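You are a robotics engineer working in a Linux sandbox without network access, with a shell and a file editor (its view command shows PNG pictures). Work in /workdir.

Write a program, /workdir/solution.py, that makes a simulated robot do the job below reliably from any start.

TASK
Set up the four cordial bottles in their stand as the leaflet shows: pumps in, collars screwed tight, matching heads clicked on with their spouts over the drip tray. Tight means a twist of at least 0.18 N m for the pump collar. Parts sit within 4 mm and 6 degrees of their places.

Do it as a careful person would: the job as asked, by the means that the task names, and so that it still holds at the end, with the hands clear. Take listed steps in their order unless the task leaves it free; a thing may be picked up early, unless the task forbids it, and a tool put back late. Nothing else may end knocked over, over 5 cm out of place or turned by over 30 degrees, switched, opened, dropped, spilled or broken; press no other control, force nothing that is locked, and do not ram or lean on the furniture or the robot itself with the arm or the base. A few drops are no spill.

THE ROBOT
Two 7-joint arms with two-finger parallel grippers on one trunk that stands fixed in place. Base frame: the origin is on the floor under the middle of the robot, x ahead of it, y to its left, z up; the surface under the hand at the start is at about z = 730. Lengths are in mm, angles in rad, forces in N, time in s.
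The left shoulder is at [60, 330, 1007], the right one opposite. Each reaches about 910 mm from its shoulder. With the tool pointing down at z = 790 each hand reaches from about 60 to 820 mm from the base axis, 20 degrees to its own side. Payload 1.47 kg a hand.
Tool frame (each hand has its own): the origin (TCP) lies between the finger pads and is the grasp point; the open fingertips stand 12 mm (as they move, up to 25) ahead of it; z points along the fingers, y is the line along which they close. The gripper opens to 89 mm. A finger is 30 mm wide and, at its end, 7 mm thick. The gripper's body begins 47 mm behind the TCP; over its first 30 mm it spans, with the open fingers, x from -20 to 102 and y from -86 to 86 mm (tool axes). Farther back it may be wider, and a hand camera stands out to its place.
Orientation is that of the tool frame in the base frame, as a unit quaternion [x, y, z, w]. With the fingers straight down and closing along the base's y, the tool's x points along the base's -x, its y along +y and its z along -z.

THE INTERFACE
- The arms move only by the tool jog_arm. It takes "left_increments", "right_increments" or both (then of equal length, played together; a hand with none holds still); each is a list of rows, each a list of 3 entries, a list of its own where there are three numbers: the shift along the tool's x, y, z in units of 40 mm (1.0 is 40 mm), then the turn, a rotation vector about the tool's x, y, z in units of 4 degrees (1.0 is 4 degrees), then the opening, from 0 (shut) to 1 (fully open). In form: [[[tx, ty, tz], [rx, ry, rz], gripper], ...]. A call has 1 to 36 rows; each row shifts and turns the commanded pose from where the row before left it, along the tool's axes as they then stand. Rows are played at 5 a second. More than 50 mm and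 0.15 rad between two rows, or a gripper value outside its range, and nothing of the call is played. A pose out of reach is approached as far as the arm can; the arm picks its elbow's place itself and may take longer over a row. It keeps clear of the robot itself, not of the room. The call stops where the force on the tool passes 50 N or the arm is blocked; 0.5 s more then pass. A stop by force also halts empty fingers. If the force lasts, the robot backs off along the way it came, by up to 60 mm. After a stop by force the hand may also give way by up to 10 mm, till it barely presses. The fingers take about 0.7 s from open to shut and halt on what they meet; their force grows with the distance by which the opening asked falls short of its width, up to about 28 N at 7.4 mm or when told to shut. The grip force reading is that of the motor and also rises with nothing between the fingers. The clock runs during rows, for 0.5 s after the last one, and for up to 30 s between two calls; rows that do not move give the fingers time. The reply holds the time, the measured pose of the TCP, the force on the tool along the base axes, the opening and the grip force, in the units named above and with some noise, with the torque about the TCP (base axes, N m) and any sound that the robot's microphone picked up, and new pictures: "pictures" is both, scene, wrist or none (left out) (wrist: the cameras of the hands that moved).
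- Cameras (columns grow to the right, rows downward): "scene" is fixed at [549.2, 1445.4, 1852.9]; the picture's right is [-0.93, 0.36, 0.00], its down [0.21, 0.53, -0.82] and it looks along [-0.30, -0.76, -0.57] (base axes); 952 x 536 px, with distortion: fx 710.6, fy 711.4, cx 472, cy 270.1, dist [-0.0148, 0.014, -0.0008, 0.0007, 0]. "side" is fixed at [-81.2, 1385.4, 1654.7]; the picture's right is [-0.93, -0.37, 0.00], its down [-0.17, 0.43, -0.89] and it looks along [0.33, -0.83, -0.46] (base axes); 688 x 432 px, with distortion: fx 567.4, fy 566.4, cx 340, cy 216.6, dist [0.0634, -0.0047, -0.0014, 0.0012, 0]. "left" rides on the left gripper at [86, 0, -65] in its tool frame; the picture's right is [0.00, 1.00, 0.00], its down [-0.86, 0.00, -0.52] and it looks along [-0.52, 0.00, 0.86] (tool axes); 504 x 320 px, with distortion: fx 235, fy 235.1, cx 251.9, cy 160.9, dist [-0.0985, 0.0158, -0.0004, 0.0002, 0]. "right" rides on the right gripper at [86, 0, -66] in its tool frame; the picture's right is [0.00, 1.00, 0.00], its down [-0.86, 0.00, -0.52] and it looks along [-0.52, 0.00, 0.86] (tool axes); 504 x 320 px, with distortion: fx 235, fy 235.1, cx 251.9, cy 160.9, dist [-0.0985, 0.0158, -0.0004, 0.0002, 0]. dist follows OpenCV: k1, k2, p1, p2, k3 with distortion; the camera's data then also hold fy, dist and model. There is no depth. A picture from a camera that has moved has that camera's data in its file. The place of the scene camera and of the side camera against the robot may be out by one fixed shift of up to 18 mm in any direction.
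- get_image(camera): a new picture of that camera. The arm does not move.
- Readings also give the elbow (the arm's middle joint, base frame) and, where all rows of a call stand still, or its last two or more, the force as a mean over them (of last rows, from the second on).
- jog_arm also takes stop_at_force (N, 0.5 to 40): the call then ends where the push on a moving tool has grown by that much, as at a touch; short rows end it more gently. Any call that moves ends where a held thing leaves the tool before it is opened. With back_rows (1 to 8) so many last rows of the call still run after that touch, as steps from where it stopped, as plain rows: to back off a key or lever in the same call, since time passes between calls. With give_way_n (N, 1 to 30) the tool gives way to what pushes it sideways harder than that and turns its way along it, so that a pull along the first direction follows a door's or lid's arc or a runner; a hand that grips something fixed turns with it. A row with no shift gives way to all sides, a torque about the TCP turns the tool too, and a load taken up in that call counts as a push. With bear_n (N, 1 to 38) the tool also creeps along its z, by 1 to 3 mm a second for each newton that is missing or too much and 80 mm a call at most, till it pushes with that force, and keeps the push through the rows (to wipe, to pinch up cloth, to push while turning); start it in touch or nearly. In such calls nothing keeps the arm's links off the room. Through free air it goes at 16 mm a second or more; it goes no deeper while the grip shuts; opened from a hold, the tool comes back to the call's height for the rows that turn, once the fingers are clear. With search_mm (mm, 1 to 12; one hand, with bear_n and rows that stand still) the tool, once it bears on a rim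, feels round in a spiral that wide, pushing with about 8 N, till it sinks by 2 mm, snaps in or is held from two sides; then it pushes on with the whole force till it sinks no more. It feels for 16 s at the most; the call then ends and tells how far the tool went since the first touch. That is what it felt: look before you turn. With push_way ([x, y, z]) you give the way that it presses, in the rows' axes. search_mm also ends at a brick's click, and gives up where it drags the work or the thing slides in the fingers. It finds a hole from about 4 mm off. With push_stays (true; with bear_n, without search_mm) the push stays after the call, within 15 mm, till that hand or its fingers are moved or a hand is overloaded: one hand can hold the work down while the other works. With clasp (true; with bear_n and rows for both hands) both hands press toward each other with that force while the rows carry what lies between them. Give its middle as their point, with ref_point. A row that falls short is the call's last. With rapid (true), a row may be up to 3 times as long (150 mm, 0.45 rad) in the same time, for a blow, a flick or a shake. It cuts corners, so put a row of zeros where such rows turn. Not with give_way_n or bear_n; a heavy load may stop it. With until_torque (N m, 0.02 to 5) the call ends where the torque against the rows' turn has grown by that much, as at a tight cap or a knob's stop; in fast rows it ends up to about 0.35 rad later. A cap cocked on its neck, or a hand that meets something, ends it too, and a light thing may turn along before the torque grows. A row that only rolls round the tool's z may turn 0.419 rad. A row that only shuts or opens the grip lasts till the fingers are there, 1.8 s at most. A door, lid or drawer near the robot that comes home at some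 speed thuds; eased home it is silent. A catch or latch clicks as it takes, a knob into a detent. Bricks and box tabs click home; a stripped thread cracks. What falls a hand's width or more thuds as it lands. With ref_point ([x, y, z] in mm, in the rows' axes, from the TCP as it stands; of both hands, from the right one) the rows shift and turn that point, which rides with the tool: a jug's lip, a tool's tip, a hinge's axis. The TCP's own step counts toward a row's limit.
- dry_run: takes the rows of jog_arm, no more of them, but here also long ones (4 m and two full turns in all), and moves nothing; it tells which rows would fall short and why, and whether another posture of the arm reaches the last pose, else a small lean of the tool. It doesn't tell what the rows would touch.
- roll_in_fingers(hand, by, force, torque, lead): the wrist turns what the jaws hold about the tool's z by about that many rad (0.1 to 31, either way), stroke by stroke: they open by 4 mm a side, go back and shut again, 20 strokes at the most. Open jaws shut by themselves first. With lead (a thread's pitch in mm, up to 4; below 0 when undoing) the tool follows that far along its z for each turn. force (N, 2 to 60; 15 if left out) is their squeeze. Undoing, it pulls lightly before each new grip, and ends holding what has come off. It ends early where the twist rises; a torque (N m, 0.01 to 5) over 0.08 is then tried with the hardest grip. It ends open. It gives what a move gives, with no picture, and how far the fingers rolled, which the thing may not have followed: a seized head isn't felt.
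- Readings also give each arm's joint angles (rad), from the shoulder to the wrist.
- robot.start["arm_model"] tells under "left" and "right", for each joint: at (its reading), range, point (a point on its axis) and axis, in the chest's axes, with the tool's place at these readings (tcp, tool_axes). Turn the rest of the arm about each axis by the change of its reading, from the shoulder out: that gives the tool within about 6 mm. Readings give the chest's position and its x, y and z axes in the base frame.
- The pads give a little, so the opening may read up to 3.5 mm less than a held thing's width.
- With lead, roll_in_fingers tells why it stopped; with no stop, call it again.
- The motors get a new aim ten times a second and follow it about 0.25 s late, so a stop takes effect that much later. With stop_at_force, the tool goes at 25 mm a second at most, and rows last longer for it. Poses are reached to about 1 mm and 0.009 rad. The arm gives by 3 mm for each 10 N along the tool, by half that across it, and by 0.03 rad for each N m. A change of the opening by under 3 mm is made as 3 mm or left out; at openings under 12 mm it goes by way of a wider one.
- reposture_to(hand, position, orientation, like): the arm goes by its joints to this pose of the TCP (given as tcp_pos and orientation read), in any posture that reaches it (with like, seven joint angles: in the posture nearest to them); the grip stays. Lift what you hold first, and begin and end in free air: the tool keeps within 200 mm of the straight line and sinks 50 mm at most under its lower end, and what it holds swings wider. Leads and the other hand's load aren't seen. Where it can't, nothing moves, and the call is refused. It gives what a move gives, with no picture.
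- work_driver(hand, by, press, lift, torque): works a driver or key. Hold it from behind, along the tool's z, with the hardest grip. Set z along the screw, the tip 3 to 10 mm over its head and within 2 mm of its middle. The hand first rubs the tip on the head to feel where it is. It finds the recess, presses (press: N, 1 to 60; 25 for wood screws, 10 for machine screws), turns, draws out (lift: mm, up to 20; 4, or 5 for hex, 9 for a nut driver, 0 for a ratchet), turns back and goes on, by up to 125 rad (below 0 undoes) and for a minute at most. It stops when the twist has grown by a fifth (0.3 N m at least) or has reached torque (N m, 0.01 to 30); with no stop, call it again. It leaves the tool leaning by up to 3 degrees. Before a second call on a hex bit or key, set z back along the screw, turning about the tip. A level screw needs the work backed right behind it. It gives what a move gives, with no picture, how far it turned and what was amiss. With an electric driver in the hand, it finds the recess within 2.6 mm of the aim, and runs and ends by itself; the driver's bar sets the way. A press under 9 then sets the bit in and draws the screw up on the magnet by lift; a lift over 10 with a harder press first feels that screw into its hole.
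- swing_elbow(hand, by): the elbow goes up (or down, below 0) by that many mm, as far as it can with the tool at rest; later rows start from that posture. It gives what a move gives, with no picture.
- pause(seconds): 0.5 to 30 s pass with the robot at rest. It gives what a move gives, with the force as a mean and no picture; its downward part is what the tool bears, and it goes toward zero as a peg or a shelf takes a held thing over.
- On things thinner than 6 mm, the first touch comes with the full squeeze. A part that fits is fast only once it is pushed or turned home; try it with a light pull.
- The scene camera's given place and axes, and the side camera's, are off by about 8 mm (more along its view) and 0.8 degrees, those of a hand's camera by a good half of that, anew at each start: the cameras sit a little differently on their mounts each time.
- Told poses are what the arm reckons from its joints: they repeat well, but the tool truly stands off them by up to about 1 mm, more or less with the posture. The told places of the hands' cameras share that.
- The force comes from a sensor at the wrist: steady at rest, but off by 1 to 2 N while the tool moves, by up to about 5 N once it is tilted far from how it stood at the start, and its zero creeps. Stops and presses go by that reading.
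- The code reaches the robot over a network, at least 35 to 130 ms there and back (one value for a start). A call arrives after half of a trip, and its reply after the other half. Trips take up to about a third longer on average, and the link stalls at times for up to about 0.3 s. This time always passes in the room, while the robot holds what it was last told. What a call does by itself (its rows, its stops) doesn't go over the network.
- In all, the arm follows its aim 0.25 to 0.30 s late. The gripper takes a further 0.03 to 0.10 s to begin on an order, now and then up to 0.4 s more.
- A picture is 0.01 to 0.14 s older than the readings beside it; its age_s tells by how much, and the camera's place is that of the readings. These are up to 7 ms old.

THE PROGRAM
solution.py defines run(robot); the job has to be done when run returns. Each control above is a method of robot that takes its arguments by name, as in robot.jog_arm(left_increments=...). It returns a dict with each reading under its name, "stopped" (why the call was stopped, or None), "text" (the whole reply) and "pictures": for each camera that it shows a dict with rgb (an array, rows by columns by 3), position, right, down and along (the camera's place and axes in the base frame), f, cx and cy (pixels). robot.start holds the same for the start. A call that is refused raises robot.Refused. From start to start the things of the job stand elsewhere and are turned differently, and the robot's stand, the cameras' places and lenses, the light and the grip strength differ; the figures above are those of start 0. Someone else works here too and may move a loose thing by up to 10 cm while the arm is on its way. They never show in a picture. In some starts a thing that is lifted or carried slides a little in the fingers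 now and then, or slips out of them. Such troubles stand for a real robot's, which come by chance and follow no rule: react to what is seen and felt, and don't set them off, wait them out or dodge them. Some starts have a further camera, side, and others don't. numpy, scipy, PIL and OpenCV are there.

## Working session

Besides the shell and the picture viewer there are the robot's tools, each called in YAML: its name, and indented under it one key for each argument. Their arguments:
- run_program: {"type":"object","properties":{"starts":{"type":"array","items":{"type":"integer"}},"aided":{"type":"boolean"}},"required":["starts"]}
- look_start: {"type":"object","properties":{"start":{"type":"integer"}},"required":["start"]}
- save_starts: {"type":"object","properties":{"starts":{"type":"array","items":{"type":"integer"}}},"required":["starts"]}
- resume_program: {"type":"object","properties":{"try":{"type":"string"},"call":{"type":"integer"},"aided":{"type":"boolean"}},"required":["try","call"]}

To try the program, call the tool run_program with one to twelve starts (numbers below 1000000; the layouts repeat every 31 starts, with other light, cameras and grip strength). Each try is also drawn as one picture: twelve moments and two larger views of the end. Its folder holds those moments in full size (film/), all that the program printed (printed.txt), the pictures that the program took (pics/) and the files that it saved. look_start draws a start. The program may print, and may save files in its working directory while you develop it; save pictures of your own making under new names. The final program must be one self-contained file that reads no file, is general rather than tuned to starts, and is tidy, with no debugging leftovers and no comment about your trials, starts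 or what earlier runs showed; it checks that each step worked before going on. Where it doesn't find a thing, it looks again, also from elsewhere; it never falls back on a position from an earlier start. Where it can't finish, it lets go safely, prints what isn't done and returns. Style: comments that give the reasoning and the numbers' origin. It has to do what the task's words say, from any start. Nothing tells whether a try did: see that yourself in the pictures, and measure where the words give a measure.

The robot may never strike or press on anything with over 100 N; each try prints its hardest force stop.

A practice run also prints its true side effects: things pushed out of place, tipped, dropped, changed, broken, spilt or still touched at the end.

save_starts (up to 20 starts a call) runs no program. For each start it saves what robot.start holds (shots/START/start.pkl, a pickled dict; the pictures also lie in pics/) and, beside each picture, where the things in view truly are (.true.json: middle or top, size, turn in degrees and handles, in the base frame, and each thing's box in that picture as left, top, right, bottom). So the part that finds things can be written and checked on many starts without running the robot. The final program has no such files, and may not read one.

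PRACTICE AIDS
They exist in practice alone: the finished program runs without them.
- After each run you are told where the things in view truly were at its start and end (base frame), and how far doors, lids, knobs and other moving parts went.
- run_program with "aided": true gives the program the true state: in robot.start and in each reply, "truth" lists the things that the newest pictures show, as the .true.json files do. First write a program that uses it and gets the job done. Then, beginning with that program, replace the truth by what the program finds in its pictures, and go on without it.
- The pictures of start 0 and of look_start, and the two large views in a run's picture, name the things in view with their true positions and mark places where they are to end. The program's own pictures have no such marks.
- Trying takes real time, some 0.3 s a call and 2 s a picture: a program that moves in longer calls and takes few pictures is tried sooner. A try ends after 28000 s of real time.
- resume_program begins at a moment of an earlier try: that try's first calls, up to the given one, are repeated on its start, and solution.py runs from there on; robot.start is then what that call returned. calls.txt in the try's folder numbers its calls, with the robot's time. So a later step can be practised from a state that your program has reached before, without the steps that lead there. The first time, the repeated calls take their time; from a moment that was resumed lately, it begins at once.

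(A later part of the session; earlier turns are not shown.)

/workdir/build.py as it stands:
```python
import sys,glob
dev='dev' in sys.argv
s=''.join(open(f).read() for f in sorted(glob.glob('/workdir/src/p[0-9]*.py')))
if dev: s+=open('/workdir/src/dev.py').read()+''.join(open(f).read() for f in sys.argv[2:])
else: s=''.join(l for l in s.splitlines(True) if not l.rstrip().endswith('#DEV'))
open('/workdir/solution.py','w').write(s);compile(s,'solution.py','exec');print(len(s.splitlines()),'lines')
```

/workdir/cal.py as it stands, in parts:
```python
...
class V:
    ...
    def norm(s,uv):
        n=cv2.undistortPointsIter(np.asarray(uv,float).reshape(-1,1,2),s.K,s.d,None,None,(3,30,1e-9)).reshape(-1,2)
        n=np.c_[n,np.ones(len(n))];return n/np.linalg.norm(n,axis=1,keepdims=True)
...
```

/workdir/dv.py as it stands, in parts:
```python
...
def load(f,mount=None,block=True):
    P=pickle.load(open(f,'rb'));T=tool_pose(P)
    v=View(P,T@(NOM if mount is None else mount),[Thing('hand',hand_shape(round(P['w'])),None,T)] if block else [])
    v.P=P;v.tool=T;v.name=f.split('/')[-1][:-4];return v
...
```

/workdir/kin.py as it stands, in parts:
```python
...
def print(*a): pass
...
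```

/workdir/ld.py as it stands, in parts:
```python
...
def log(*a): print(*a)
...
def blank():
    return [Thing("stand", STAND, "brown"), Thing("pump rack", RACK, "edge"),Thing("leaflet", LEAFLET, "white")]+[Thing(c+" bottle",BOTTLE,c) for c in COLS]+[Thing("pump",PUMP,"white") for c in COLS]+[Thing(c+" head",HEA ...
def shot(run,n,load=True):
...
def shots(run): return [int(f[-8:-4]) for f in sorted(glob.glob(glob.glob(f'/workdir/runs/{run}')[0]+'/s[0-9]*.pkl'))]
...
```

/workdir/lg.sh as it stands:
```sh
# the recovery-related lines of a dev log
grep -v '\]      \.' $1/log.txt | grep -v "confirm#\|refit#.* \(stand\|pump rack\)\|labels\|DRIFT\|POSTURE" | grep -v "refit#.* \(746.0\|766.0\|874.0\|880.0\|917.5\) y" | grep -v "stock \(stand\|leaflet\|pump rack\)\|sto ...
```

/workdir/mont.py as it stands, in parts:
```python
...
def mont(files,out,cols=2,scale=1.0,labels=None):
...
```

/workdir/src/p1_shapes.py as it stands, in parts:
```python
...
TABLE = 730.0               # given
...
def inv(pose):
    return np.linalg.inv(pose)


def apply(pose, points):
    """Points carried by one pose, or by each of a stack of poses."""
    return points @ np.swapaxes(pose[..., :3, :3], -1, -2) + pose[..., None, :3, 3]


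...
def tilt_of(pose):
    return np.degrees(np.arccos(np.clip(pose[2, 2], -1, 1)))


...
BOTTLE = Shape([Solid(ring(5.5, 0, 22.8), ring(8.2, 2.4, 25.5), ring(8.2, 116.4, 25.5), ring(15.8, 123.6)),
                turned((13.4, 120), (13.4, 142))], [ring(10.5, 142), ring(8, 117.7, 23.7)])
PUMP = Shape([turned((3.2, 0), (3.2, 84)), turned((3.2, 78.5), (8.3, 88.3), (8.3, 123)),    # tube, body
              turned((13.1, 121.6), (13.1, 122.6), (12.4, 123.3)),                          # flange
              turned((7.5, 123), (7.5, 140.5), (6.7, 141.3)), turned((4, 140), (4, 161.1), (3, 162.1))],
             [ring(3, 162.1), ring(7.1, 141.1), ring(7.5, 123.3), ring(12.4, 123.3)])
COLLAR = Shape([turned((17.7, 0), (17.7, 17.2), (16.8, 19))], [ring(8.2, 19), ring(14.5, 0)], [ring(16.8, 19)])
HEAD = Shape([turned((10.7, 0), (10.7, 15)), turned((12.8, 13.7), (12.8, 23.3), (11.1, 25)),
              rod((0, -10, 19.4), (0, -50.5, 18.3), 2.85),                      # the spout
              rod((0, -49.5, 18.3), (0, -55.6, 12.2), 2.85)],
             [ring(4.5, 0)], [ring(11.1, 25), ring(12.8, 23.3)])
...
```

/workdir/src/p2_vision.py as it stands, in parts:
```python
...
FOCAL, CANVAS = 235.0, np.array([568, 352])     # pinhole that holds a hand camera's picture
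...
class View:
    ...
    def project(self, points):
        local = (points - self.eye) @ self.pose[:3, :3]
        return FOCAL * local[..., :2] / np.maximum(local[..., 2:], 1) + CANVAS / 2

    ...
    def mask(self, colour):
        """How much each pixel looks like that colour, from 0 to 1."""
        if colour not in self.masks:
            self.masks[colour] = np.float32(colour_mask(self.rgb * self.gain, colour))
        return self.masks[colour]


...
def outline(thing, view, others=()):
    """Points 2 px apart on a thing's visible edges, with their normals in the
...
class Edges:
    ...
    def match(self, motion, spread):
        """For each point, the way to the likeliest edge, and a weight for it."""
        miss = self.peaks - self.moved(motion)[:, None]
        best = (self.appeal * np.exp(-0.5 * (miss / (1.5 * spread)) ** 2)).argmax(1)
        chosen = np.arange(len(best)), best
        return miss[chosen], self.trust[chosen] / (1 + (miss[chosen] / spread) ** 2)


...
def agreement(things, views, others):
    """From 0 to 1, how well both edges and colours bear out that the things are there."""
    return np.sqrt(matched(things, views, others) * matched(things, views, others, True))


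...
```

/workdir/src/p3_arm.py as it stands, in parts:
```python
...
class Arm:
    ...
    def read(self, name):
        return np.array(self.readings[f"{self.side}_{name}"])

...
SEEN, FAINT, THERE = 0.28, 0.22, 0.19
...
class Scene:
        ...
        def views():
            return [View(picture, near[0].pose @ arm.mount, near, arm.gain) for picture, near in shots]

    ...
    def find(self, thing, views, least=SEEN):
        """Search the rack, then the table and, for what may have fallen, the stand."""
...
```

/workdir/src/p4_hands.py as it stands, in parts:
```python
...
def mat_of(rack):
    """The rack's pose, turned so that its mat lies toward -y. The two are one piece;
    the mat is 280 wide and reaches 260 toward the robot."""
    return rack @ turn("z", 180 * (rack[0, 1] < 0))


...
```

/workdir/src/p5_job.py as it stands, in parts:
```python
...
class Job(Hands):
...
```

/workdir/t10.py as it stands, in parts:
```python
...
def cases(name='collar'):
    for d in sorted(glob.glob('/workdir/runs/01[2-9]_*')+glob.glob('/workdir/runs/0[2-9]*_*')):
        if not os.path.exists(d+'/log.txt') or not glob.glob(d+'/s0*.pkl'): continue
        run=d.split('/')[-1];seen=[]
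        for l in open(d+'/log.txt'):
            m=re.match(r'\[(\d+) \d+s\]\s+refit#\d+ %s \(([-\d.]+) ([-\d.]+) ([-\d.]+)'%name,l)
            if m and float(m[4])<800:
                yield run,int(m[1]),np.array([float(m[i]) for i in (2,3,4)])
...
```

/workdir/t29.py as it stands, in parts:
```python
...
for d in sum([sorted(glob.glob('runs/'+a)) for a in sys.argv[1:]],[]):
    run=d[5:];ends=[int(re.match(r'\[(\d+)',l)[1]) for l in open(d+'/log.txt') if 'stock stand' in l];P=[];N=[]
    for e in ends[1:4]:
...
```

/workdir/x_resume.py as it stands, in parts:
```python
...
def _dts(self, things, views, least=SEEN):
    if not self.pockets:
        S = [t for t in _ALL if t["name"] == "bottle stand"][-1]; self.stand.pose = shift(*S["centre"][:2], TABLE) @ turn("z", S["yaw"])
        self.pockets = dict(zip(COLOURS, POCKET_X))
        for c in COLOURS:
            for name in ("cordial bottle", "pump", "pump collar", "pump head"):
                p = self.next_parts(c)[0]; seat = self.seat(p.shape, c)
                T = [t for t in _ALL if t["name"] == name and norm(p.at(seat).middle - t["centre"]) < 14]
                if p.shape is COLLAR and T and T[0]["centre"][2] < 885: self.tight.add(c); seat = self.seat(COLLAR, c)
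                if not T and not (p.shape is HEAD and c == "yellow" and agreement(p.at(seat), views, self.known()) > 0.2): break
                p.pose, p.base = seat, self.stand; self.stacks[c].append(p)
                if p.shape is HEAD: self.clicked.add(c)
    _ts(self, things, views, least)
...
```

View /workdir/v/a.png

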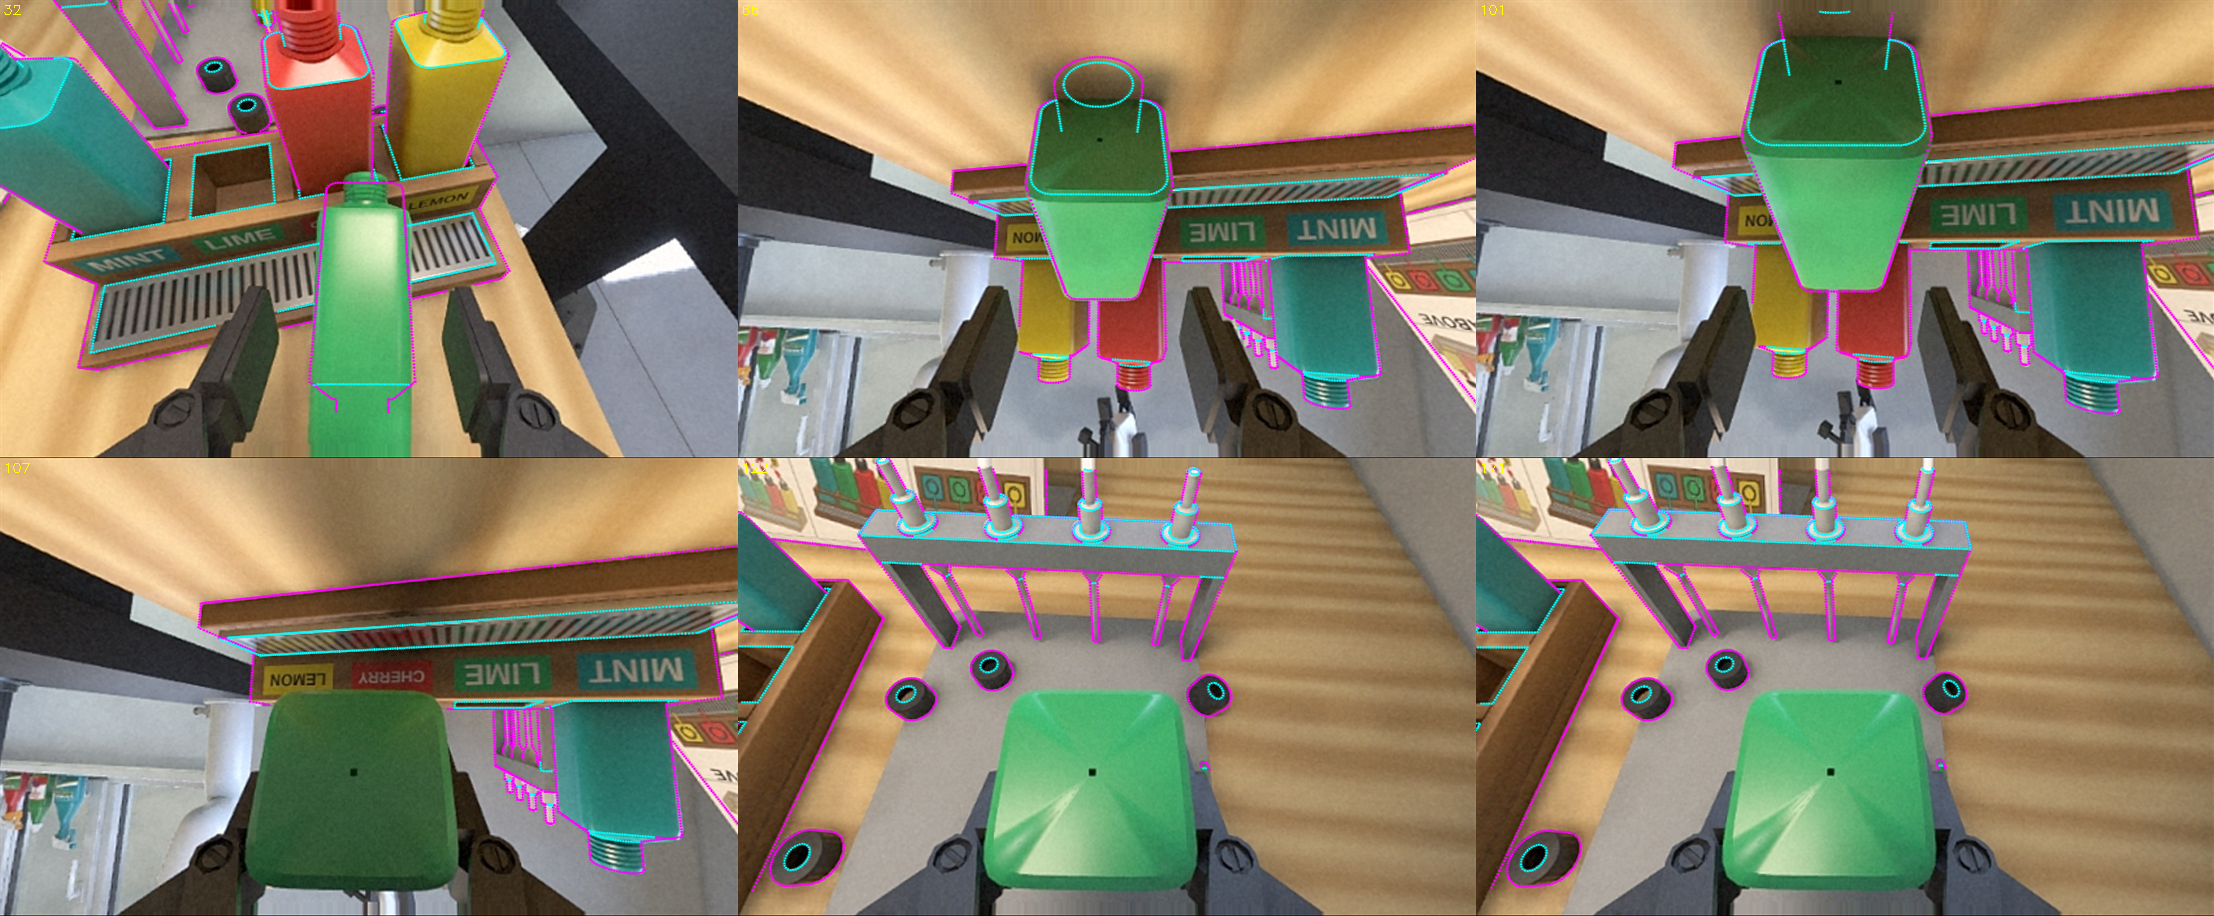

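```bash
cd /workdir
cat > t57.py <<'E'
exec(open('/workdir/ld.py').read().split("if __name__")[0])
import re
for d in sorted(glob.glob('/workdir/runs/041_*')):
    L=open(d+'/log.txt').read().split('\n');drop=None
    ns=shots(d.split('/')[-1])
    for l in L:
        m=re.match(r'\[(\d+) \d+s\] (DROP|RESULT) (.*)',l)
        if not m: continue
        n=int(m[1])
        if m[2]=='DROP': drop=(n,m[3]);continue
        # truth seen between drop and first survey end
        win=[k for k in ns if drop[0]<k<=drop[0]+45]
        prev=[k for k in ns if drop[0]-80<k<=drop[0]]
        def tr(ks):
            out=[]
            for k in ks: out+=pickle.load(open(f'{d}/s{k:04d}.pkl','rb'))['truth'] or []
            return out
        name={'pump':'pump','collar':'pump collar'}.get(m[3].split()[1],'pump head')
        old=[np.array(t['centre']) for t in tr(prev) if t['name']==name]
        T=tr(win[:10])
        new={tuple(np.round(t['centre'])):t for t in T if t['name']==name and min([norm(np.array(t['centre'])-o) for o in old]+[99])>3}
        D=pickle.load(open(f'{d}/s{win[0]:04d}.pkl','rb'));S,R=D['things'][:2]
        s=[]
        for c,t in list(new.items())[:2]:
            c=np.array(c);s.append('%s S%s R%s z%.0f t%.0f'%(c[:2].astype(int),apply(inv(S),c[None])[0,:2].round().astype(int),apply(inv(mat_of(R)),c[None])[0,:2].round().astype(int),c[2]-TABLE,t['tilt']))
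        print(d[-7:],drop[0],n,m[3][:22].split(' S[')[0],'|',s, len(re.findall("'",m[3]))//2)
E
python3 t57.py
```

```text
start32 173 213 ok pump | ['[ 597 -208] S[  75 -142] R[-122 -103] z15 t93'] 0
start32 246 320 ok collar | ['[ 605 -153] S[ 68 -87] R[-177  -95] z9 t180'] 0
start32 349 464 FAIL green head unseen | ['[176 -62] S[-370 -114] R[-267 -525] z-675 t81'] 3
start32 478 566 ok pump | ['[ 539 -218] S[  22 -167] R[-112 -162] z14 t84'] 1
start32 605 720 FAIL collar unseen ['b | [] 3
start32 774 889 FAIL red head unseen [ | [] 3
start32 903 1019 FAIL pump unseen ['bei | [] 3
start35 139 257 ok pump | ['[576 -26] S[161 -32] R[-152 -115] z9 t85'] 2
start35 298 383 ok collar | ['[554 178] S[-43 -40] R[-352 -148] z31 t0'] 1
start35 403 583 ok red head | ['[619 -81] S[220   7] R[-95 -73] z24 t81'] 3
start35 607 744 ok pump | ['[587  -4] S[141 -19] R[-166  -91] z28 t81'] 2
start35 777 847 ok collar | ['[429  60] S[  67 -173] R[-225 -254] z9 t180'] 0
start35 875 966 ok teal head | ['[699 139] S[  6 102] R[-313   14] z12 t180'] 0
start35 991 1166 ok pump | ['[ 633 -259] S[399  10] R[ 88 -37] z15 t85'] 3
start36 142 183 ok pump | ['[780 124] S[ -7 147] R[-308   84] z9 t85'] 0
start36 219 259 ok collar | ['[423 114] S[  27 -208] R[-304 -275] z9 t0'] 0
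start36 279 368 ok red head | ['[494 242] S[-105 -146] R[-430 -204] z12 t180'] 0
start36 389 430 ok pump | ['[462  15] S[ 123 -163] R[-204 -238] z9 t85'] 0
start36 455 569 FAIL collar unseen ['b | ['[1078 1020] S[-920  387] R[-1200   390] z-721 t180'] 3
start36 584 647 ok red head | ['[479 183] S[ -45 -157] R[-372 -220] z12 t180'] 0
start36 674 788 FAIL pump unseen ['bei | ['[301 130] S[  19 -331] R[-321 -398] z-721 t85'] 3
start43 146 332 ok pump | ['[464 -94] S[-58 209] R[-135  -86] z11 t88'] 4
start43 362 604 FAIL collar | ['[509  77] S[-75  33] R[-308  -38] z143 t62'] 6
start43 618 732 FAIL teal head unseen  | ['[-902 -182] S[1276  517] R[  -58 -1450] z-721 t90'] 3
start43 749 961 ok pump | ['[525 155] S[-77 -47] R[-385  -21] z45 t58'] 4
start43 1280 1529 FAIL pump | ['[314  36] S[111 105] R[-268 -233] z-704 t73', '[315  36] S[110 105] R[-268 -232] z-704 t73'] 7
start46 147 429 ok pump | ['[ 473 -136] S[  6 241] R[ -49 -182] z15 t85'] 6
start46 462 577 FAIL collar unseen ['b | ['[551  59] S[-32  34] R[-244 -104] z159 t41'] 3
start46 593 895 FAIL teal head | ['[683  26] S[-167   40] R[-211   28] z9 t81'] 7
start46 908 958 ok pump | ['[ 538 -238] S[-80 328] R[ 53 -78] z15 t85'] 0
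start46 987 1297 FAIL collar unseen ['b | ['[1118  403] S[-516 -419] R[-588  501] z18 t90'] 7
start46 1313 1363 ok red head | ['[544 163] S[ -4 -66] R[-348  -71] z22 t81'] 0
start46 1382 1432 ok pump | ['[ 581 -364] S[-147  442] R[179 -39] z11 t88'] 0
start50 139 180 ok pump | ['[ 468 -129] S[205  -4] R[-101 -132] z14 t84'] 0
start50 212 252 ok collar | ['[345 120] S[ -44 -123] R[-350 -255] z9 t0'] 0
start50 277 449 ok red head | ['[543 -81] S[159  72] R[-149  -57] z15 t23', '[ 365 -222] S[ 298 -107] R[  -7 -235] z18 t0'] 3
start50 478 607 ok pump | ['[ 546 -242] S[321  75] R[ 10 -53] z19 t83'] 1
start50 643 747 ok collar | ['[ 658 -191] S[271 187] R[-40  59] z9 t0'] 0
start50 776 842 ok teal head | ['[638 114] S[-34 170] R[-343   78] z12 t180'] 0
start50 869 909 ok pump | ['[366 -89] S[ 166 -104] R[-141 -195] z11 t88'] 0
start55 139 254 FAIL pump unseen ['bei | ['[173   2] S[269  28] R[-282 -377] z16 t81'] 3
start55 270 386 FAIL collar unseen ['b | ['[449 100] S[-15 -46] R[-380 -101] z31 t0'] 3
start55 403 517 FAIL teal head unseen  | ['[ 445 -215] S[ 16 267] R[ -65 -105] z-718 t0'] 3
start55 534 594 ok pump | ['[556 148] S[-126  -85] R[-428    6] z18 t97'] 0
start55 617 691 ok collar | ['[312 175] S[ 114 -133] R[-455 -237] z9 t180'] 0
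start55 719 995 FAIL red head unseen [ | ['[387 -57] S[ 60 105] R[-223 -163] z-721 t81'] 7
start55 1010 1073 ok pump | ['[454 -79] S[ -5 133] R[-201  -96] z9 t85'] 0
start57 141 181 ok pump | ['[ 444 -214] S[338   8] R[  36 -106] z15 t85'] 0
start57 209 273 ok collar | ['[605  12] S[110 165] R[-191   55] z18 t90'] 0
start57 343 410 ok teal head | ['[620 228] S[-106  177] R[-407   70] z12 t180'] 0
start57 439 497 ok pump | ['[577 210] S[-87 135] R[-388   27] z9 t85'] 0
start57 521 722 FAIL collar unseen ['b | ['[409 108] S[ 17 -32] R[-288 -141] z31 t0'] 5
start57 734 811 ok teal head | ['[380 -28] S[154 -59] R[-151 -170] z13 t31', '[372 -84] S[210 -66] R[ -95 -178] z10 t26'] 1
start57 836 876 ok pump | ['[542  -2] S[126 103] R[-213   12] z9 t85'] 0
```

```bash
cd /workdir && cat slp.py; echo; for b in 027 031 035 042 045 051; do grep -H "slipped\|slid in" runs/${b}_*/printed.txt | sed 's/runs.//; s/.printed.txt:Looking round again: the//; s/ has slipped out of the fingers.//' | tr '\n' ';'; echo; done; awk '$4=="reposture_to"{r++} {print}' runs/051_start313/calls.txt | awk 'NR>1{d=$2-p; if(d>9) print $1,$2,d,$4} {p=$2}' | tail -42
```

```text
# natural slip-outs: where from, where found
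import re,glob,sys
for f in sorted(sum((glob.glob('runs/%s/log.txt'%g) for g in sys.argv[1:]),[])):
    L=open(f).read().split('\n')
    for i,l in enumerate(L):
        m=re.search(r'MISHAP the (.*) has slipped',l)
        if not m: continue
        j=max(k for k in range(i) if 'TAKE' in L[k])
        mv=[re.search(r'\. (\w \w{4}).*?\((\S+) (\S+) (\S+) ',x).groups() for x in L[j:i] if ']      .' in x]
        src=[x for x in L[j:i] if 'refit#' in x and m[1] in x][-1]
        aft=[x for x in L[i:i+140] if 'stock '+m[1] in x][:1 if ' ' in m[1] else 4]
        print(f[5:-8],m[1],'from',re.search(r'\((.*?)\)',src)[1],'| last',[(a[2:],b[:-2],c[:-2],d[:-2]) for a,b,c,d in mv[-1:]],'| then',[re.search(r'\((.*?)\)|None',x)[0] for x in aft])

027_start255 collar;027_start255 collar;
031_start260 green bottle;031_start262 teal bottle;031_start265 collar;
035_start272 green bottle;035_start273 pump;035_start274 collar;035_start274 teal head;035_start277 pump;035_start278 teal bottle;035_start278 red head;035_start280 collar;
042_start283 collar;042_start286 red bottle;042_start294 red head;
045_start298 green head;
051_start307 pump;051_start307 collar;051_start312 green bottle;051_start313 green bottle;051_start313 collar;051_start313 green head;051_start327 collar;051_start327 collar;051_start332 yellow head;
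29 83.4 31 jog_arm
119 247.2 10.4 jog_arm
172 336.2 9.1 reposture_to
275 525.8 15.4 reposture_to
311 625.5 44.5 roll_in_fingers
320 657.3 10.1 reposture_to
355 754.6 44.9 roll_in_fingers
397 877.0 44.3 roll_in_fingers
445 1007.8 27.3 jog_arm
498 1126.8 15.5 jog_arm
562 1278.0 44.1 roll_in_fingers
571 1312.1 14.1 reposture_to
775 1591.2 11.1 jog_arm
810 1691.1 31.4 jog_arm
847 1805.2 31.4 jog_arm
884 1918.8 31.4 jog_arm
924 2028.8 31.4 jog_arm
961 2141.7 31.5 jog_arm
998 2253.9 31.7 jog_arm
1035 2365.6 31.4 jog_arm
1074 2476.3 31.4 jog_arm
1111 2588.6 31.5 jog_arm
1150 2696.6 31.5 jog_arm
1187 2811.5 31.4 jog_arm
1224 2922.3 31.6 jog_arm
```

```bash
cd /workdir && sed -n 655,812p runs/051_start313/calls.txt | awk '{printf "%s:%s%s ", $1, int($2), substr($4,1,1)}'; echo; cat x_resume.py | tail -n +3 | head -3
```

```text
655:1443r 656:1445j 657:1446r 658:1448j 659:1449r 660:1451j 661:1451r 662:1452j 663:1455j 664:1456r 665:1457j 666:1457j 667:1461j 668:1462j 669:1463j 670:1464j 671:1464j 672:1465j 673:1466j 674:1467j 675:1468j 676:1468j 677:1469j 678:1470j 679:1471j 680:1472j 681:1473j 682:1473j 683:1474j 684:1475j 685:1476j 686:1477j 687:1477j 688:1478j 689:1479j 690:1480j 691:1481j 692:1482j 693:1483j 694:1484j 695:1486r 696:1488r 697:1489r 698:1490j 699:1492j 700:1493j 701:1495j 702:1496j 703:1497j 704:1498j 705:1502j 706:1502r 707:1504j 708:1505r 709:1506j 710:1509j 711:1510r 712:1511j 713:1511j 714:1515j 715:1516j 716:1517j 717:1518j 718:1519j 719:1519j 720:1520j 721:1521j 722:1522j 723:1523j 724:1523j 725:1524j 726:1525j 727:1526j 728:1527j 729:1528j 730:1529j 731:1530j 732:1531j 733:1532r 734:1533j 735:1535j 736:1536j 737:1539j 738:1540j 739:1541j 740:1543j 741:1544j 742:1545j 743:1545j 744:1546j 745:1547j 746:1548j 747:1549j 748:1550j 749:1550j 750:1551j 751:1552j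 752:1553j 753:1554j 754:1554j 755:1555j 756:1556j 757:1557j 758:1558j 759:1559j 760:1559j 761:1560j 762:1561j 763:1562j 764:1565j 765:1567r 766:1569r 767:1570r 768:1571j 769:1574j 770:1574j 771:1576j 772:1577j 773:1579j 774:1580j 775:1591j 776:1592r 777:1595j 778:1596r 779:1598j 780:1600r 781:1602r 782:1604r 783:1610r 784:1612j 785:1613j 786:1618r 787:1620j 788:1620j 789:1625r 790:1626j 791:1627j 792:1632r 793:1633j 794:1634j 795:1639r 796:1640j 797:1641j 798:1645r 799:1646j 800:1647j 801:1649r 802:1650j 803:1651j 804:1653r 805:1654j 806:1655j 807:1657r 808:1658j 809:1659j 810:1691j 811:1696r 812:1697r 
_AM = {"left": {"at": [0.7203, 0.02653, 0.09983, 1.63293, -0.00227, 1.48231, -2.32111], "range": [[-3.05433, 3.05433], [-2.02458, 2.05949], [-3.05433, 3.05433], [-0.05236, 3.15905], [-3.05433, 3.05433], [-1.65806, 3.10669], [-3.05433, 3.05433]], "point": [[60.0, 330.0, 0.0], [60.0, 330.0, 0.0], [65.8, 324.9, 292.9], [101.6, 286.5, 291.5], [339.1, 32.1, 338.4], [339.1, 32.1, 338.4], [390.9, -23.5, 241.4]], "axis": [[0.0, 0.0, -1.0], [0.6597, 0.7516, 0.0], [-0.0199, 0.0175, -0.9997], [0.7313, 0.6821, -0.0026], [-0.6792, 0.7286, 0.0884], [0.7314, 0.6819, -0.0003], [0.0002, 0.0003, 1.0]], "slides": [False, False, False, False, False, False, False], "tcp": [390.8, -23.6, 91.6], "tool_axes": [[-1.0, -0.0001, 0.0002], [-0.0001, 1.0, -0.0003], [-0.0002, -0.0003, -1.0]]}, "right": {"at": [-0.99047, -0.64752, 0.64403, 2.22023, 0.37315, 1.47306, 2.65342], "range": [[-3.05433, 3.05433], [-2.02458, 2.05949], [-3.05433, 3.05433], [-0.05236, 3.15905], [-3.05433, 3.05433], [-1.65806, 3.10669], [-3.05433, 3.05433]], "point": [[60.0, -330.0, 0.0], [60.0, -330.0, 0.0], [-36.9, -182.2, 233.7], [7.8, -192.9, 259.0], [328.2, -331.5, 297.3], [328.2, -331.5, 297.3], [395.3, -367.1, 200.2]], "axis":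 [[0.0, 0.0, 1.0], [0.8363, 0.5482, 0.0], [-0.3307, 0.5045, 0.7976], [0.4062, 0.8389, -0.3622], [0.8784, -0.4677, -0.0981], [0.47, 0.8827, 0.0007], [-0.0001, 0.0008, -1.0]], "slides": [False, False, False, False, False, False, False], "tcp": [395.3, -367.0, 50.4], "tool_axes": [[-1.0, 0.0012, 0.0001], [0.0012, 1.0, 0.0008], [-0.0001, 0.0008, -1.0]]}}
_N = [1]
_run2 = run
```

```bash
cd /workdir && cat > t58.py <<'E'
# crops round a world point in the survey after call n:  t58.py RUN n x y z [radius]
exec(open('/workdir/ld.py').read().split("if __name__")[0])
def tour(run,n,k=9): return [shot(run,m) for m in [m for m in shots(run) if m>n][:k]]
def crops(vs,p,r=60,size=220,things=(),mask=None):
    ims=[]
    for v in vs:
        c=v.project(np.array([p],float))[0];s=2*r*FOCAL/max(norm(p-v.eye),1);k=size/s;c0=c-s/2
        src=np.clip(v.rgb[:,:,::-1],0,1)**0.8 if mask is None else np.dstack([v.mask(mask)]*3)
        im=cv2.warpAffine(src*(0.4+0.6*v.clear[...,None]).astype(np.float32),np.array([[k,0,-k*c0[0]],[0,k,-k*c0[1]]]),(size,size),flags=cv2.INTER_CUBIC)
        im=np.uint8(np.clip(im,0,1)*255)
        for t in things:
            for q in (v.project(outline(t,v,[x for x in v.T if x.pose is not None and x.name!=t.name])[0])-c0)*k: cv2.circle(im,tuple(np.int32(np.clip(q,-1e4,1e4)*16).tolist()),10,(255,0,255),-1,cv2.LINE_AA,4)
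        ims.append(im)
    return ims
if __name__=='__main__':
    ims=[]
    for a in sys.argv[1:]:
        run,n,x,y,z=a.split(',')
        ims+=crops(tour(run,int(n)),np.array([x,y,z],float)+(0,0,TABLE),size=200)
    mont(ims,'/workdir/v/a.png',9)
E
python3 t58.py 041_start55,270,449,100,31 041_start57,521,409,108,31 041_start35,298,554,178,31 041_start43,362,509,77,143 041_start46,462,551,59,159 041_start46,593,683,26,9
```

```text
(no output)
```

View /workdir/v/a.png

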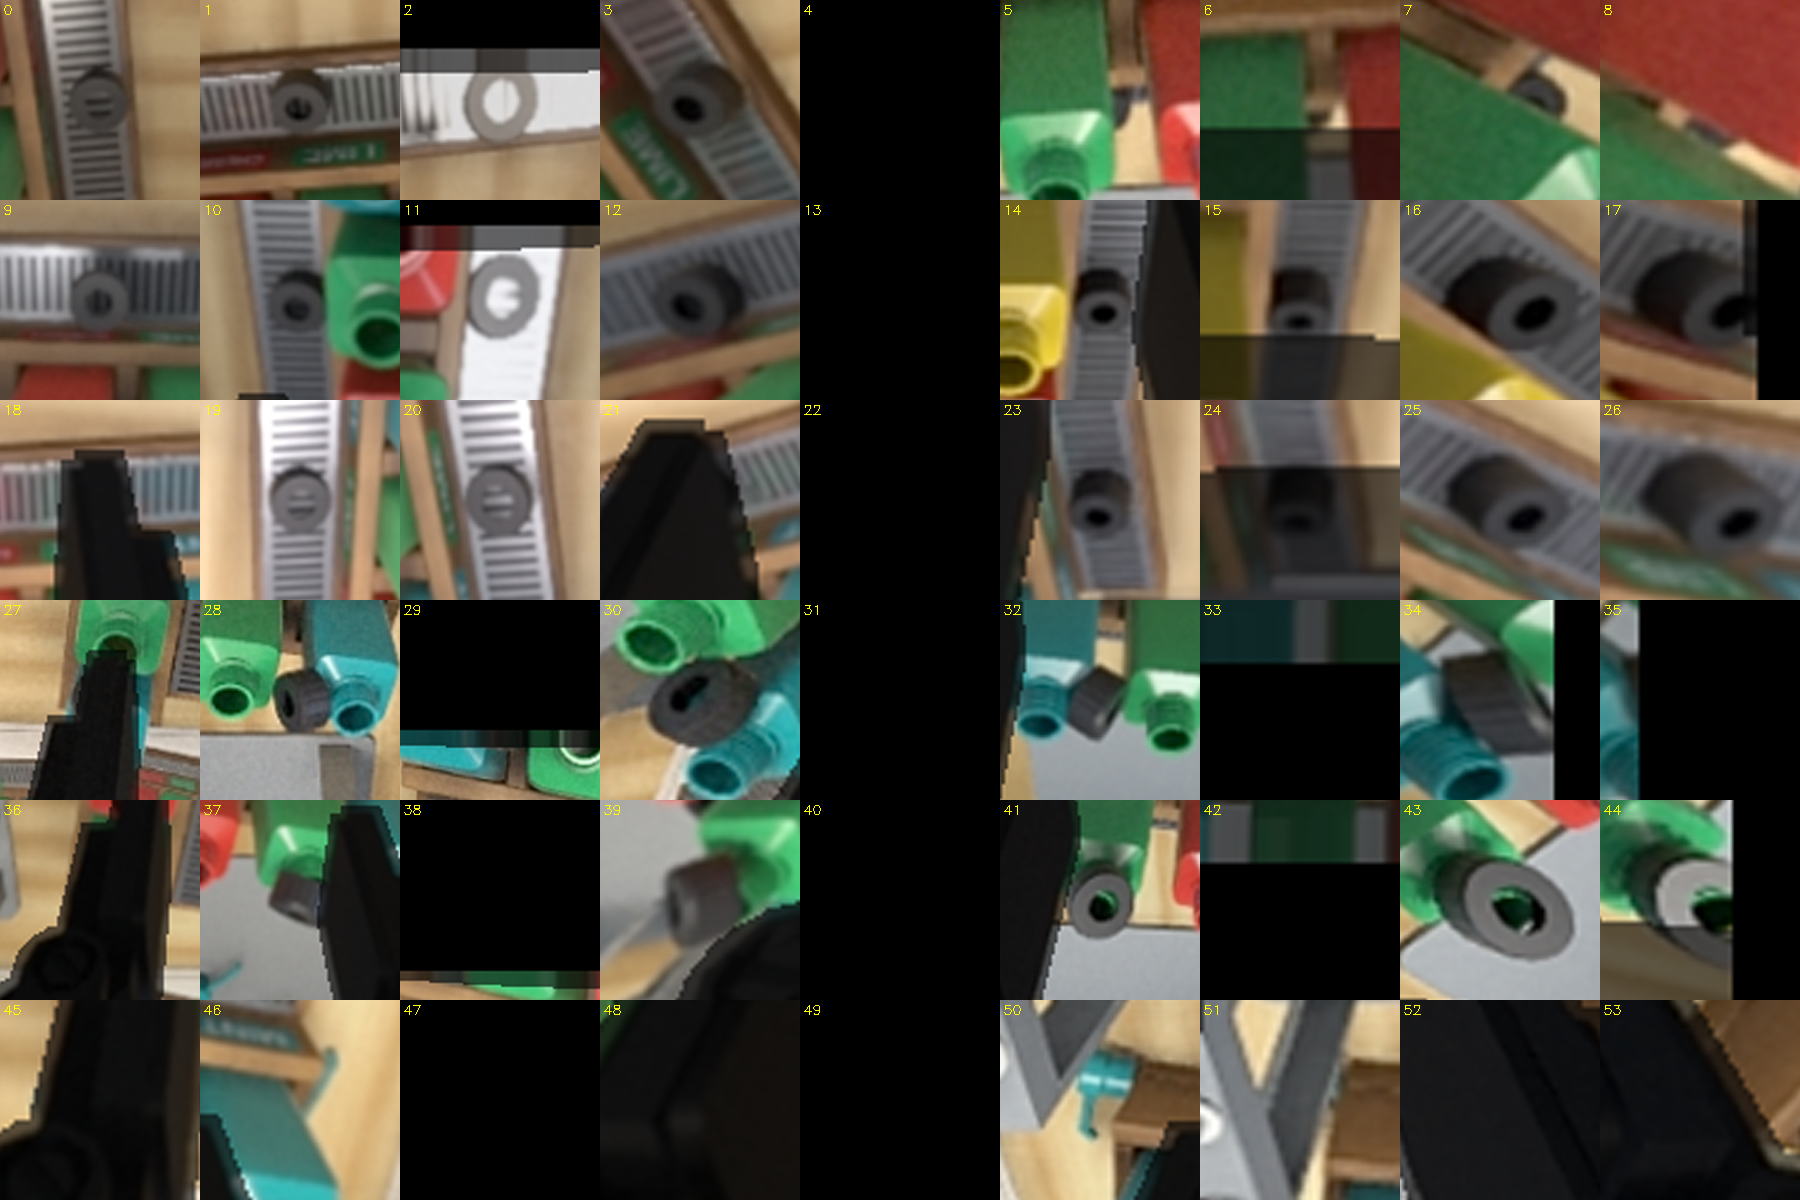

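```bash
cd /workdir && cat > cases.py <<'E'
# collect surveys in which a part was lost, with its true place -> cases.pkl
exec(open('/workdir/ld.py').read().split("if __name__")[0])
import re
NAMES={BOTTLE:"cordial bottle",PUMP:"pump",COLLAR:"pump collar",HEAD:"pump head"}
out=[]
for d in sorted(glob.glob('/workdir/runs/*/log.txt')):
    d=d[:-8];run=d.split('/')[-1]
    if int(run[:3])<20: continue
    ns=shots(run)
    if not ns: continue
    start=None;seen=[]
    for l in open(d+'/log.txt'):
        m=re.match(r'\[(\d+) \d+s\] +(DROP|MISHAP|stock stand)',l)
        if not m: continue
        n=int(m[1])
        if m[2]!='stock stand': start=n;continue
        resumed=start is None and int(run[:3]) in (39,40,52,53)and not seen
        if start is None and not resumed: continue
        win=[k for k in ns if (start or 0)<k<=n];start=None
        if len(win)<9: continue
        try: Ds=[pickle.load(open(f'{d}/s{k:04d}.pkl','rb')) for k in win]
        except Exception: continue
        if Ds[0]['load'] is not None: continue
        T=blank();poses=Ds[0]['things']
        if resumed:
            nxt=[k for k in ns if k>n]
            if not nxt: continue
            poses=list(pickle.load(open(f'{d}/s{nxt[0]:04d}.pkl','rb'))['things'])
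            for i,(t,p) in enumerate(zip(T,poses)):
                if i>2 and p is not None and tilt_of(p)>40 and norm((p-poses[0])[:2,3])<200: poses[i]=None
        for t,p in zip(T,poses): t.pose=p
        if T[0].pose is None: continue
        truth=[t for D in Ds for t in D['truth'] or []]
        for i,t in enumerate(T):
            if t.pose is None and t.shape in NAMES and t.name!='yellow head':
                known=[apply(o.pose,np.array([(0,-22.5*(o.shape is HEAD),o.shape.high[2]/2)]))[0] for o in T if o.shape is t.shape and o.pose is not None]
                c=[x for x in truth if x['name']==NAMES[t.shape] and min([norm(x['centre']-k) for k in known]+[99])>14]
                if c and c[-1]['centre'][2]>TABLE-20 and max(norm(np.subtract(x['centre'],c[-1]['centre'])) for x in c)<3 and all(norm(np.subtract(c[-1]['centre'],s))>3 for s in seen):
                    seen.append(c[-1]['centre'])
                    out.append(dict(run=run,win=win,i=i,poses=poses,centre=np.array(c[-1]['centre']),tilt=c[-1]['tilt'],yaw=c[-1]['yaw'],name=t.name))
pickle.dump(out,open('/workdir/cases.pkl','wb'));print(len(out))
import collections;print(collections.Counter(c['name'].split()[-1] for c in out))
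E
timeout 550 python3 cases.py; python3 build.py dev x_resume.py
```

```text
144
Counter({'pump': 50, 'collar': 36, 'bottle': 31, 'head': 27})
2118 lines
```

```bash
cd /workdir && cat > bench.py <<'E'
# bench.py OUT [case numbers]: find() on logged falls
import sys,os
_src=os.environ.get('SRC','src')
exec(open('/workdir/t58.py').read().split("if __name__=='__main__':\n    ims")[0])
C=pickle.load(open('/workdir/cases.pkl','rb'))
def scene(c):
    S=Job.__new__(Job);S.arms=[];S.things=blank();S.stand,S.rack,S.leaflet=S.things[:3]
    for t,p in zip(S.things,c['poses']): t.pose=p
    return S,S.things[c['i']],[shot(c['run'],n) for n in c['win']]
def centre(t): return apply(t.pose,np.array([(0,-22.5*(t.shape is HEAD),t.shape.high[2]/2)]))[0]
def where(S,c): return 'S%s z%.0f t%.0f'%(apply(inv(S.stand.pose),c['centre'][None])[0,:2].round().astype(int),c['centre'][2]-TABLE,c['tilt'])
if __name__=='__main__':
    res={}
    for k in [int(a) for a in sys.argv[2:]] or range(len(C)):
        c=C[k];S,t,views=scene(c);t0=time.process_time()
        ok=S.find(t,views[:9])
        if not ok and len(views)>9: ok=S.find(t,views,FAINT)
        dt=time.process_time()-t0
        if ok:
            e=norm(centre(t)-c['centre']);te=abs(tilt_of(t.pose)-c['tilt'])
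            if t.shape is COLLAR: te=min(te,abs(180-tilt_of(t.pose)-c['tilt']))
            v='ok  ' if e<5 and te<10 else 'NEAR' if e<14 and te<35 else 'BAD '
            print(k,v,c['run'],c['name'],where(S,c),'err %.1f %.0f agr %.2f'%(e,te,agreement(t,views,S.known(t))),'%.0fs'%dt,flush=True)
        else: print(k,'NONE',c['run'],c['name'],where(S,c),'%.0fs'%dt,flush=True)
        res[k]=t.pose;pickle.dump(res,open(f'/workdir/v/{sys.argv[1]}.pkl','wb'))
E
SRC=src_bak_051 nohup python3 bench.py base > v/base.txt 2>&1 &
sleep 45; cat /workdir/v/base.txt
```

```text
0 ok   020_start135 red head S[217 -44] z18 t0 err 0.7 0 agr 0.61 7s
1 ok   020_start148 collar S[ -3 334] z15 t0 err 0.5 0 agr 0.49 4s
2 NONE 021_start156 pump S[-35  26] z117 t0 11s
3 ok   021_start157 pump S[-101  375] z95 t0 err 0.2 0 agr 0.50 0s
4 ok   021_start157 collar S[-21 223] z15 t0 err 0.7 0 agr 0.53 4s
5 ok   021_start157 green head S[ 57 399] z18 t0 err 0.7 0 agr 0.56 5s
6 ok   021_start160 teal bottle S[-358  -35] z77 t0 err 1.2 0 agr 0.66 3s
7 BAD  021_start160 pump S[-113 -118] z9 t85 err 20.3 0 agr 0.39 4s
8 ok   021_start160 collar S[348  -5] z15 t0 err 1.6 0 agr 0.48 3s
```

resume_program:
  try: "051_start313"
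  call: 809
  aided: true

```text
start 313: the program ran to its end; ended at 2212 s after 191 calls; force stops 0; side effects: none; picture: runs/053_start313/film.png
truly, at the start (base frame, mm): bottle stand middle [620.0, -19.0, 758.0], turned -94.0 degrees; cordial bottle middle [645.0, 342.0, 807.0], turned -93.0 degrees; pump middle [700.0, -237.0, 825.0], turned -90.0 degrees; cordial bottle middle [438.0, 314.0, 807.0], turned 59.0 degrees; pump middle [700.0, -299.0, 825.0], turned -90.0 degrees; cordial bottle middle [566.0, 209.0, 807.0], turned -128.0 degrees; pump middle [700.0, -361.0, 825.0], turned -90.0 degrees; cordial bottle middle [470.0, 224.0, 807.0], turned -120.0 degrees; pump middle [700.0, -423.0, 825.0], turned -90.0 degrees; pump collar middle [559.0, -218.0, 745.0], turned -90.0 degrees; pump head middle [648.0, -254.0, 748.0], turned 157.0 degrees; pump collar middle [454.0, -363.0, 745.0], turned -129.0 degrees; pump head middle [422.0, -511.0, 742.0], turned 65.0 degrees; pump collar middle [446.0, -180.0, 743.0], turned -125.0 degrees; pump head middle [533.0, -431.0, 748.0], turned -46.0 degrees; pump collar middle [732.0, -483.0, 743.0], turned -175.0 degrees
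truly, at the end (base frame, mm): bottle stand middle [620.0, -19.0, 758.0], turned -94.0 degrees; cordial bottle middle [655.0, 84.0, 817.0], turned -95.0 degrees; pump middle [654.0, 84.0, 847.0], turned -63.0 degrees; cordial bottle middle [650.0, 14.0, 817.0], turned -6.0 degrees; pump middle [650.0, 14.0, 847.0], turned -65.0 degrees; cordial bottle middle [646.0, -56.0, 817.0], turned -95.0 degrees; pump middle [641.0, -126.0, 847.0], turned -50.0 degrees; cordial bottle middle [642.0, -126.0, 817.0], turned 176.0 degrees; pump middle [646.0, -56.0, 847.0], turned -66.0 degrees; pump collar middle [655.0, 84.0, 883.0], turned -69.0 degrees; pump head middle [631.0, 85.0, 929.0], turned -94.0 degrees; pump collar middle [646.0, -56.0, 883.0], turned -110.0 degrees; pump head middle [601.0, -45.0, 785.0], turned -2.0 degrees; pump collar middle [642.0, -126.0, 883.0], turned 152.0 degrees; pump head middle [623.0, -54.0, 929.0], turned -93.0 degrees; pump collar middle [650.0, 14.0, 883.0], turned -177.0 degrees
resumed: widths 88.4 88.7
Looking round again: the green head had to be raked out.
Looking round again: the green head had to be raked out.
Looking round again: the green head had to be raked out.
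Looking round again: the green head had to be raked out.
Looking round again: the green head had to be raked out.
left: [('green', 'the head is not in place')]
```

```bash
cd /workdir; bash lg.sh runs/053_start313 | head -40; grep -v " ok  " v/base.txt; wc -l v/base.txt; python3 t58.py 053_start313,0,596,-44,45 053_start313,36,596,-44,45
```

```text
[27 1716s]    stock green head (585.0 -29.3 766.6 y1.3 t98.2) agr 0.46 ERR [ 18.3  12.9 -28.7] tilt 83
[27 1716s] STROKE green head (585.0 -29.3 766.6 y1.3 t98.2) right cost 28 tool (579.8 -41.2 799.7 y-103.2 t40.0) way [-50.   5.   0.] cpu 71
[35 1767s] MISHAP the green head had to be raked out
[64 1827s]    stock green head (583.7 -28.4 766.6 y-4.6 t96.3) agr 0.43 ERR [ 20.2  10.6 -27.2] tilt 83
[64 1827s] STROKE green head (583.7 -28.4 766.6 y-4.6 t96.3) left cost 25 tool (581.5 -38.6 795.4 y88.4 t60.0) way [-54. -16.   0.] cpu 110
[74 1879s] MISHAP the green head had to be raked out
[104 1934s]    stock green head (589.8 -28.0 766.0 y-14.6 t95.9) agr 0.44 ERR [ 13.3  10.  -24.3] tilt 80
[104 1934s] STROKE green head (589.8 -28.0 766.0 y-14.6 t95.9) left cost 30 tool (583.5 -44.8 799.5 y99.3 t40.0) way [-48. -15.   0.] cpu 150
[114 1987s] MISHAP the green head had to be raked out
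[144 2043s]    stock green head (592.2 -51.9 761.4 y141.2 t82.1) agr 0.50 ERR [ 13.7   4.6 -25.8] tilt 80
[144 2043s] STROKE green head (592.2 -51.9 761.4 y141.2 t82.1) right cost 29 tool (581.9 -40.3 800.0 y-103.2 t40.0) way [-50.   5.   0.] cpu 189
[152 2094s] MISHAP the green head had to be raked out
[181 2155s]    stock green head (591.5 -51.8 761.6 y137.1 t82.1) agr 0.53 ERR [ 13.7   4.1 -25.6] tilt 80
[181 2155s] STROKE green head (591.5 -51.8 761.6 y137.1 t82.1) right cost 30 tool (583.1 -44.2 800.2 y-80.7 t40.0) way [-48. -15.   0.] cpu 228
[189 2206s] MISHAP the green head had to be raked out
[191 2212s] END cpu 229
2 NONE 021_start156 pump S[-35  26] z117 t0 11s
7 BAD  021_start160 pump S[-113 -118] z9 t85 err 20.3 0 agr 0.39 4s
10 NONE 021_start163 pump S[-35  28] z117 t0 11s
11 NONE 021_start163 collar S[35 28] z159 t0 10s
13 NONE 021_start166 pump S[-106   29] z117 t0 12s
14 NONE 021_start166 collar S[36 28] z159 t0 8s
15 NONE 021_start167 pump S[-107   27] z117 t0 9s
16 NONE 021_start167 collar S[105  27] z159 t0 9s
20 NONE 021_start170 pump S[-107   29] z117 t0 17s
21 NONE 021_start170 collar S[-35  27] z159 t0 16s
24 NONE 021_start174 green bottle S[-48  49] z118 t33 22s
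26 NONE 021_start175 pump S[ 67 125] z9 t85 7s
29 NONE 021_start178 pump S[-105   28] z117 t0 7s
31 NEAR 021_start178 collar S[ -2 -47] z31 t180 err 1.2 12 agr 0.36 7s
47 NEAR 029_start32 pump S[ 128 -237] z28 t103 err 12.5 8 agr 0.51 3s
79 NONE 030_start39 pump S[-33  98] z45 t58 17s
81 NONE 030_start46 pump S[-202  159] z13 t82 17s
90 NEAR 030_start56 pump S[109 154] z9 t85 err 7.0 0 agr 0.50 2s
96 NEAR 040_start274 teal head S[154  41] z16 t169 err 2.6 11 agr 0.59 5s
102 BAD  041_start35 collar S[-43 -40] z31 t0 err 3.7 60 agr 0.29 7s
103 BAD  041_start35 red head S[220   7] z24 t81 err 2.7 67 agr 0.43 4s
116 BAD  041_start43 collar S[-75  33] z143 t62 err 458.6 28 agr 0.23 17s
117 NONE 041_start43 pump S[-77 -47] z45 t58 6s
118 BAD  041_start46 pump S[  6 241] z15 t85 err 16.5 0 agr 0.39 3s
119 BAD  041_start46 pump S[ 15 245] z15 t85 err 17.1 0 agr 0.40 3s
120 NONE 041_start46 collar S[-32  34] z159 t41 17s
133 NONE 041_start55 pump S[269  28] z16 t81 16s
134 NONE 041_start55 collar S[-15 -46] z31 t0 18s
140 NONE 041_start57 collar S[ 17 -32] z31 t0 18s
144 v/base.txt
```

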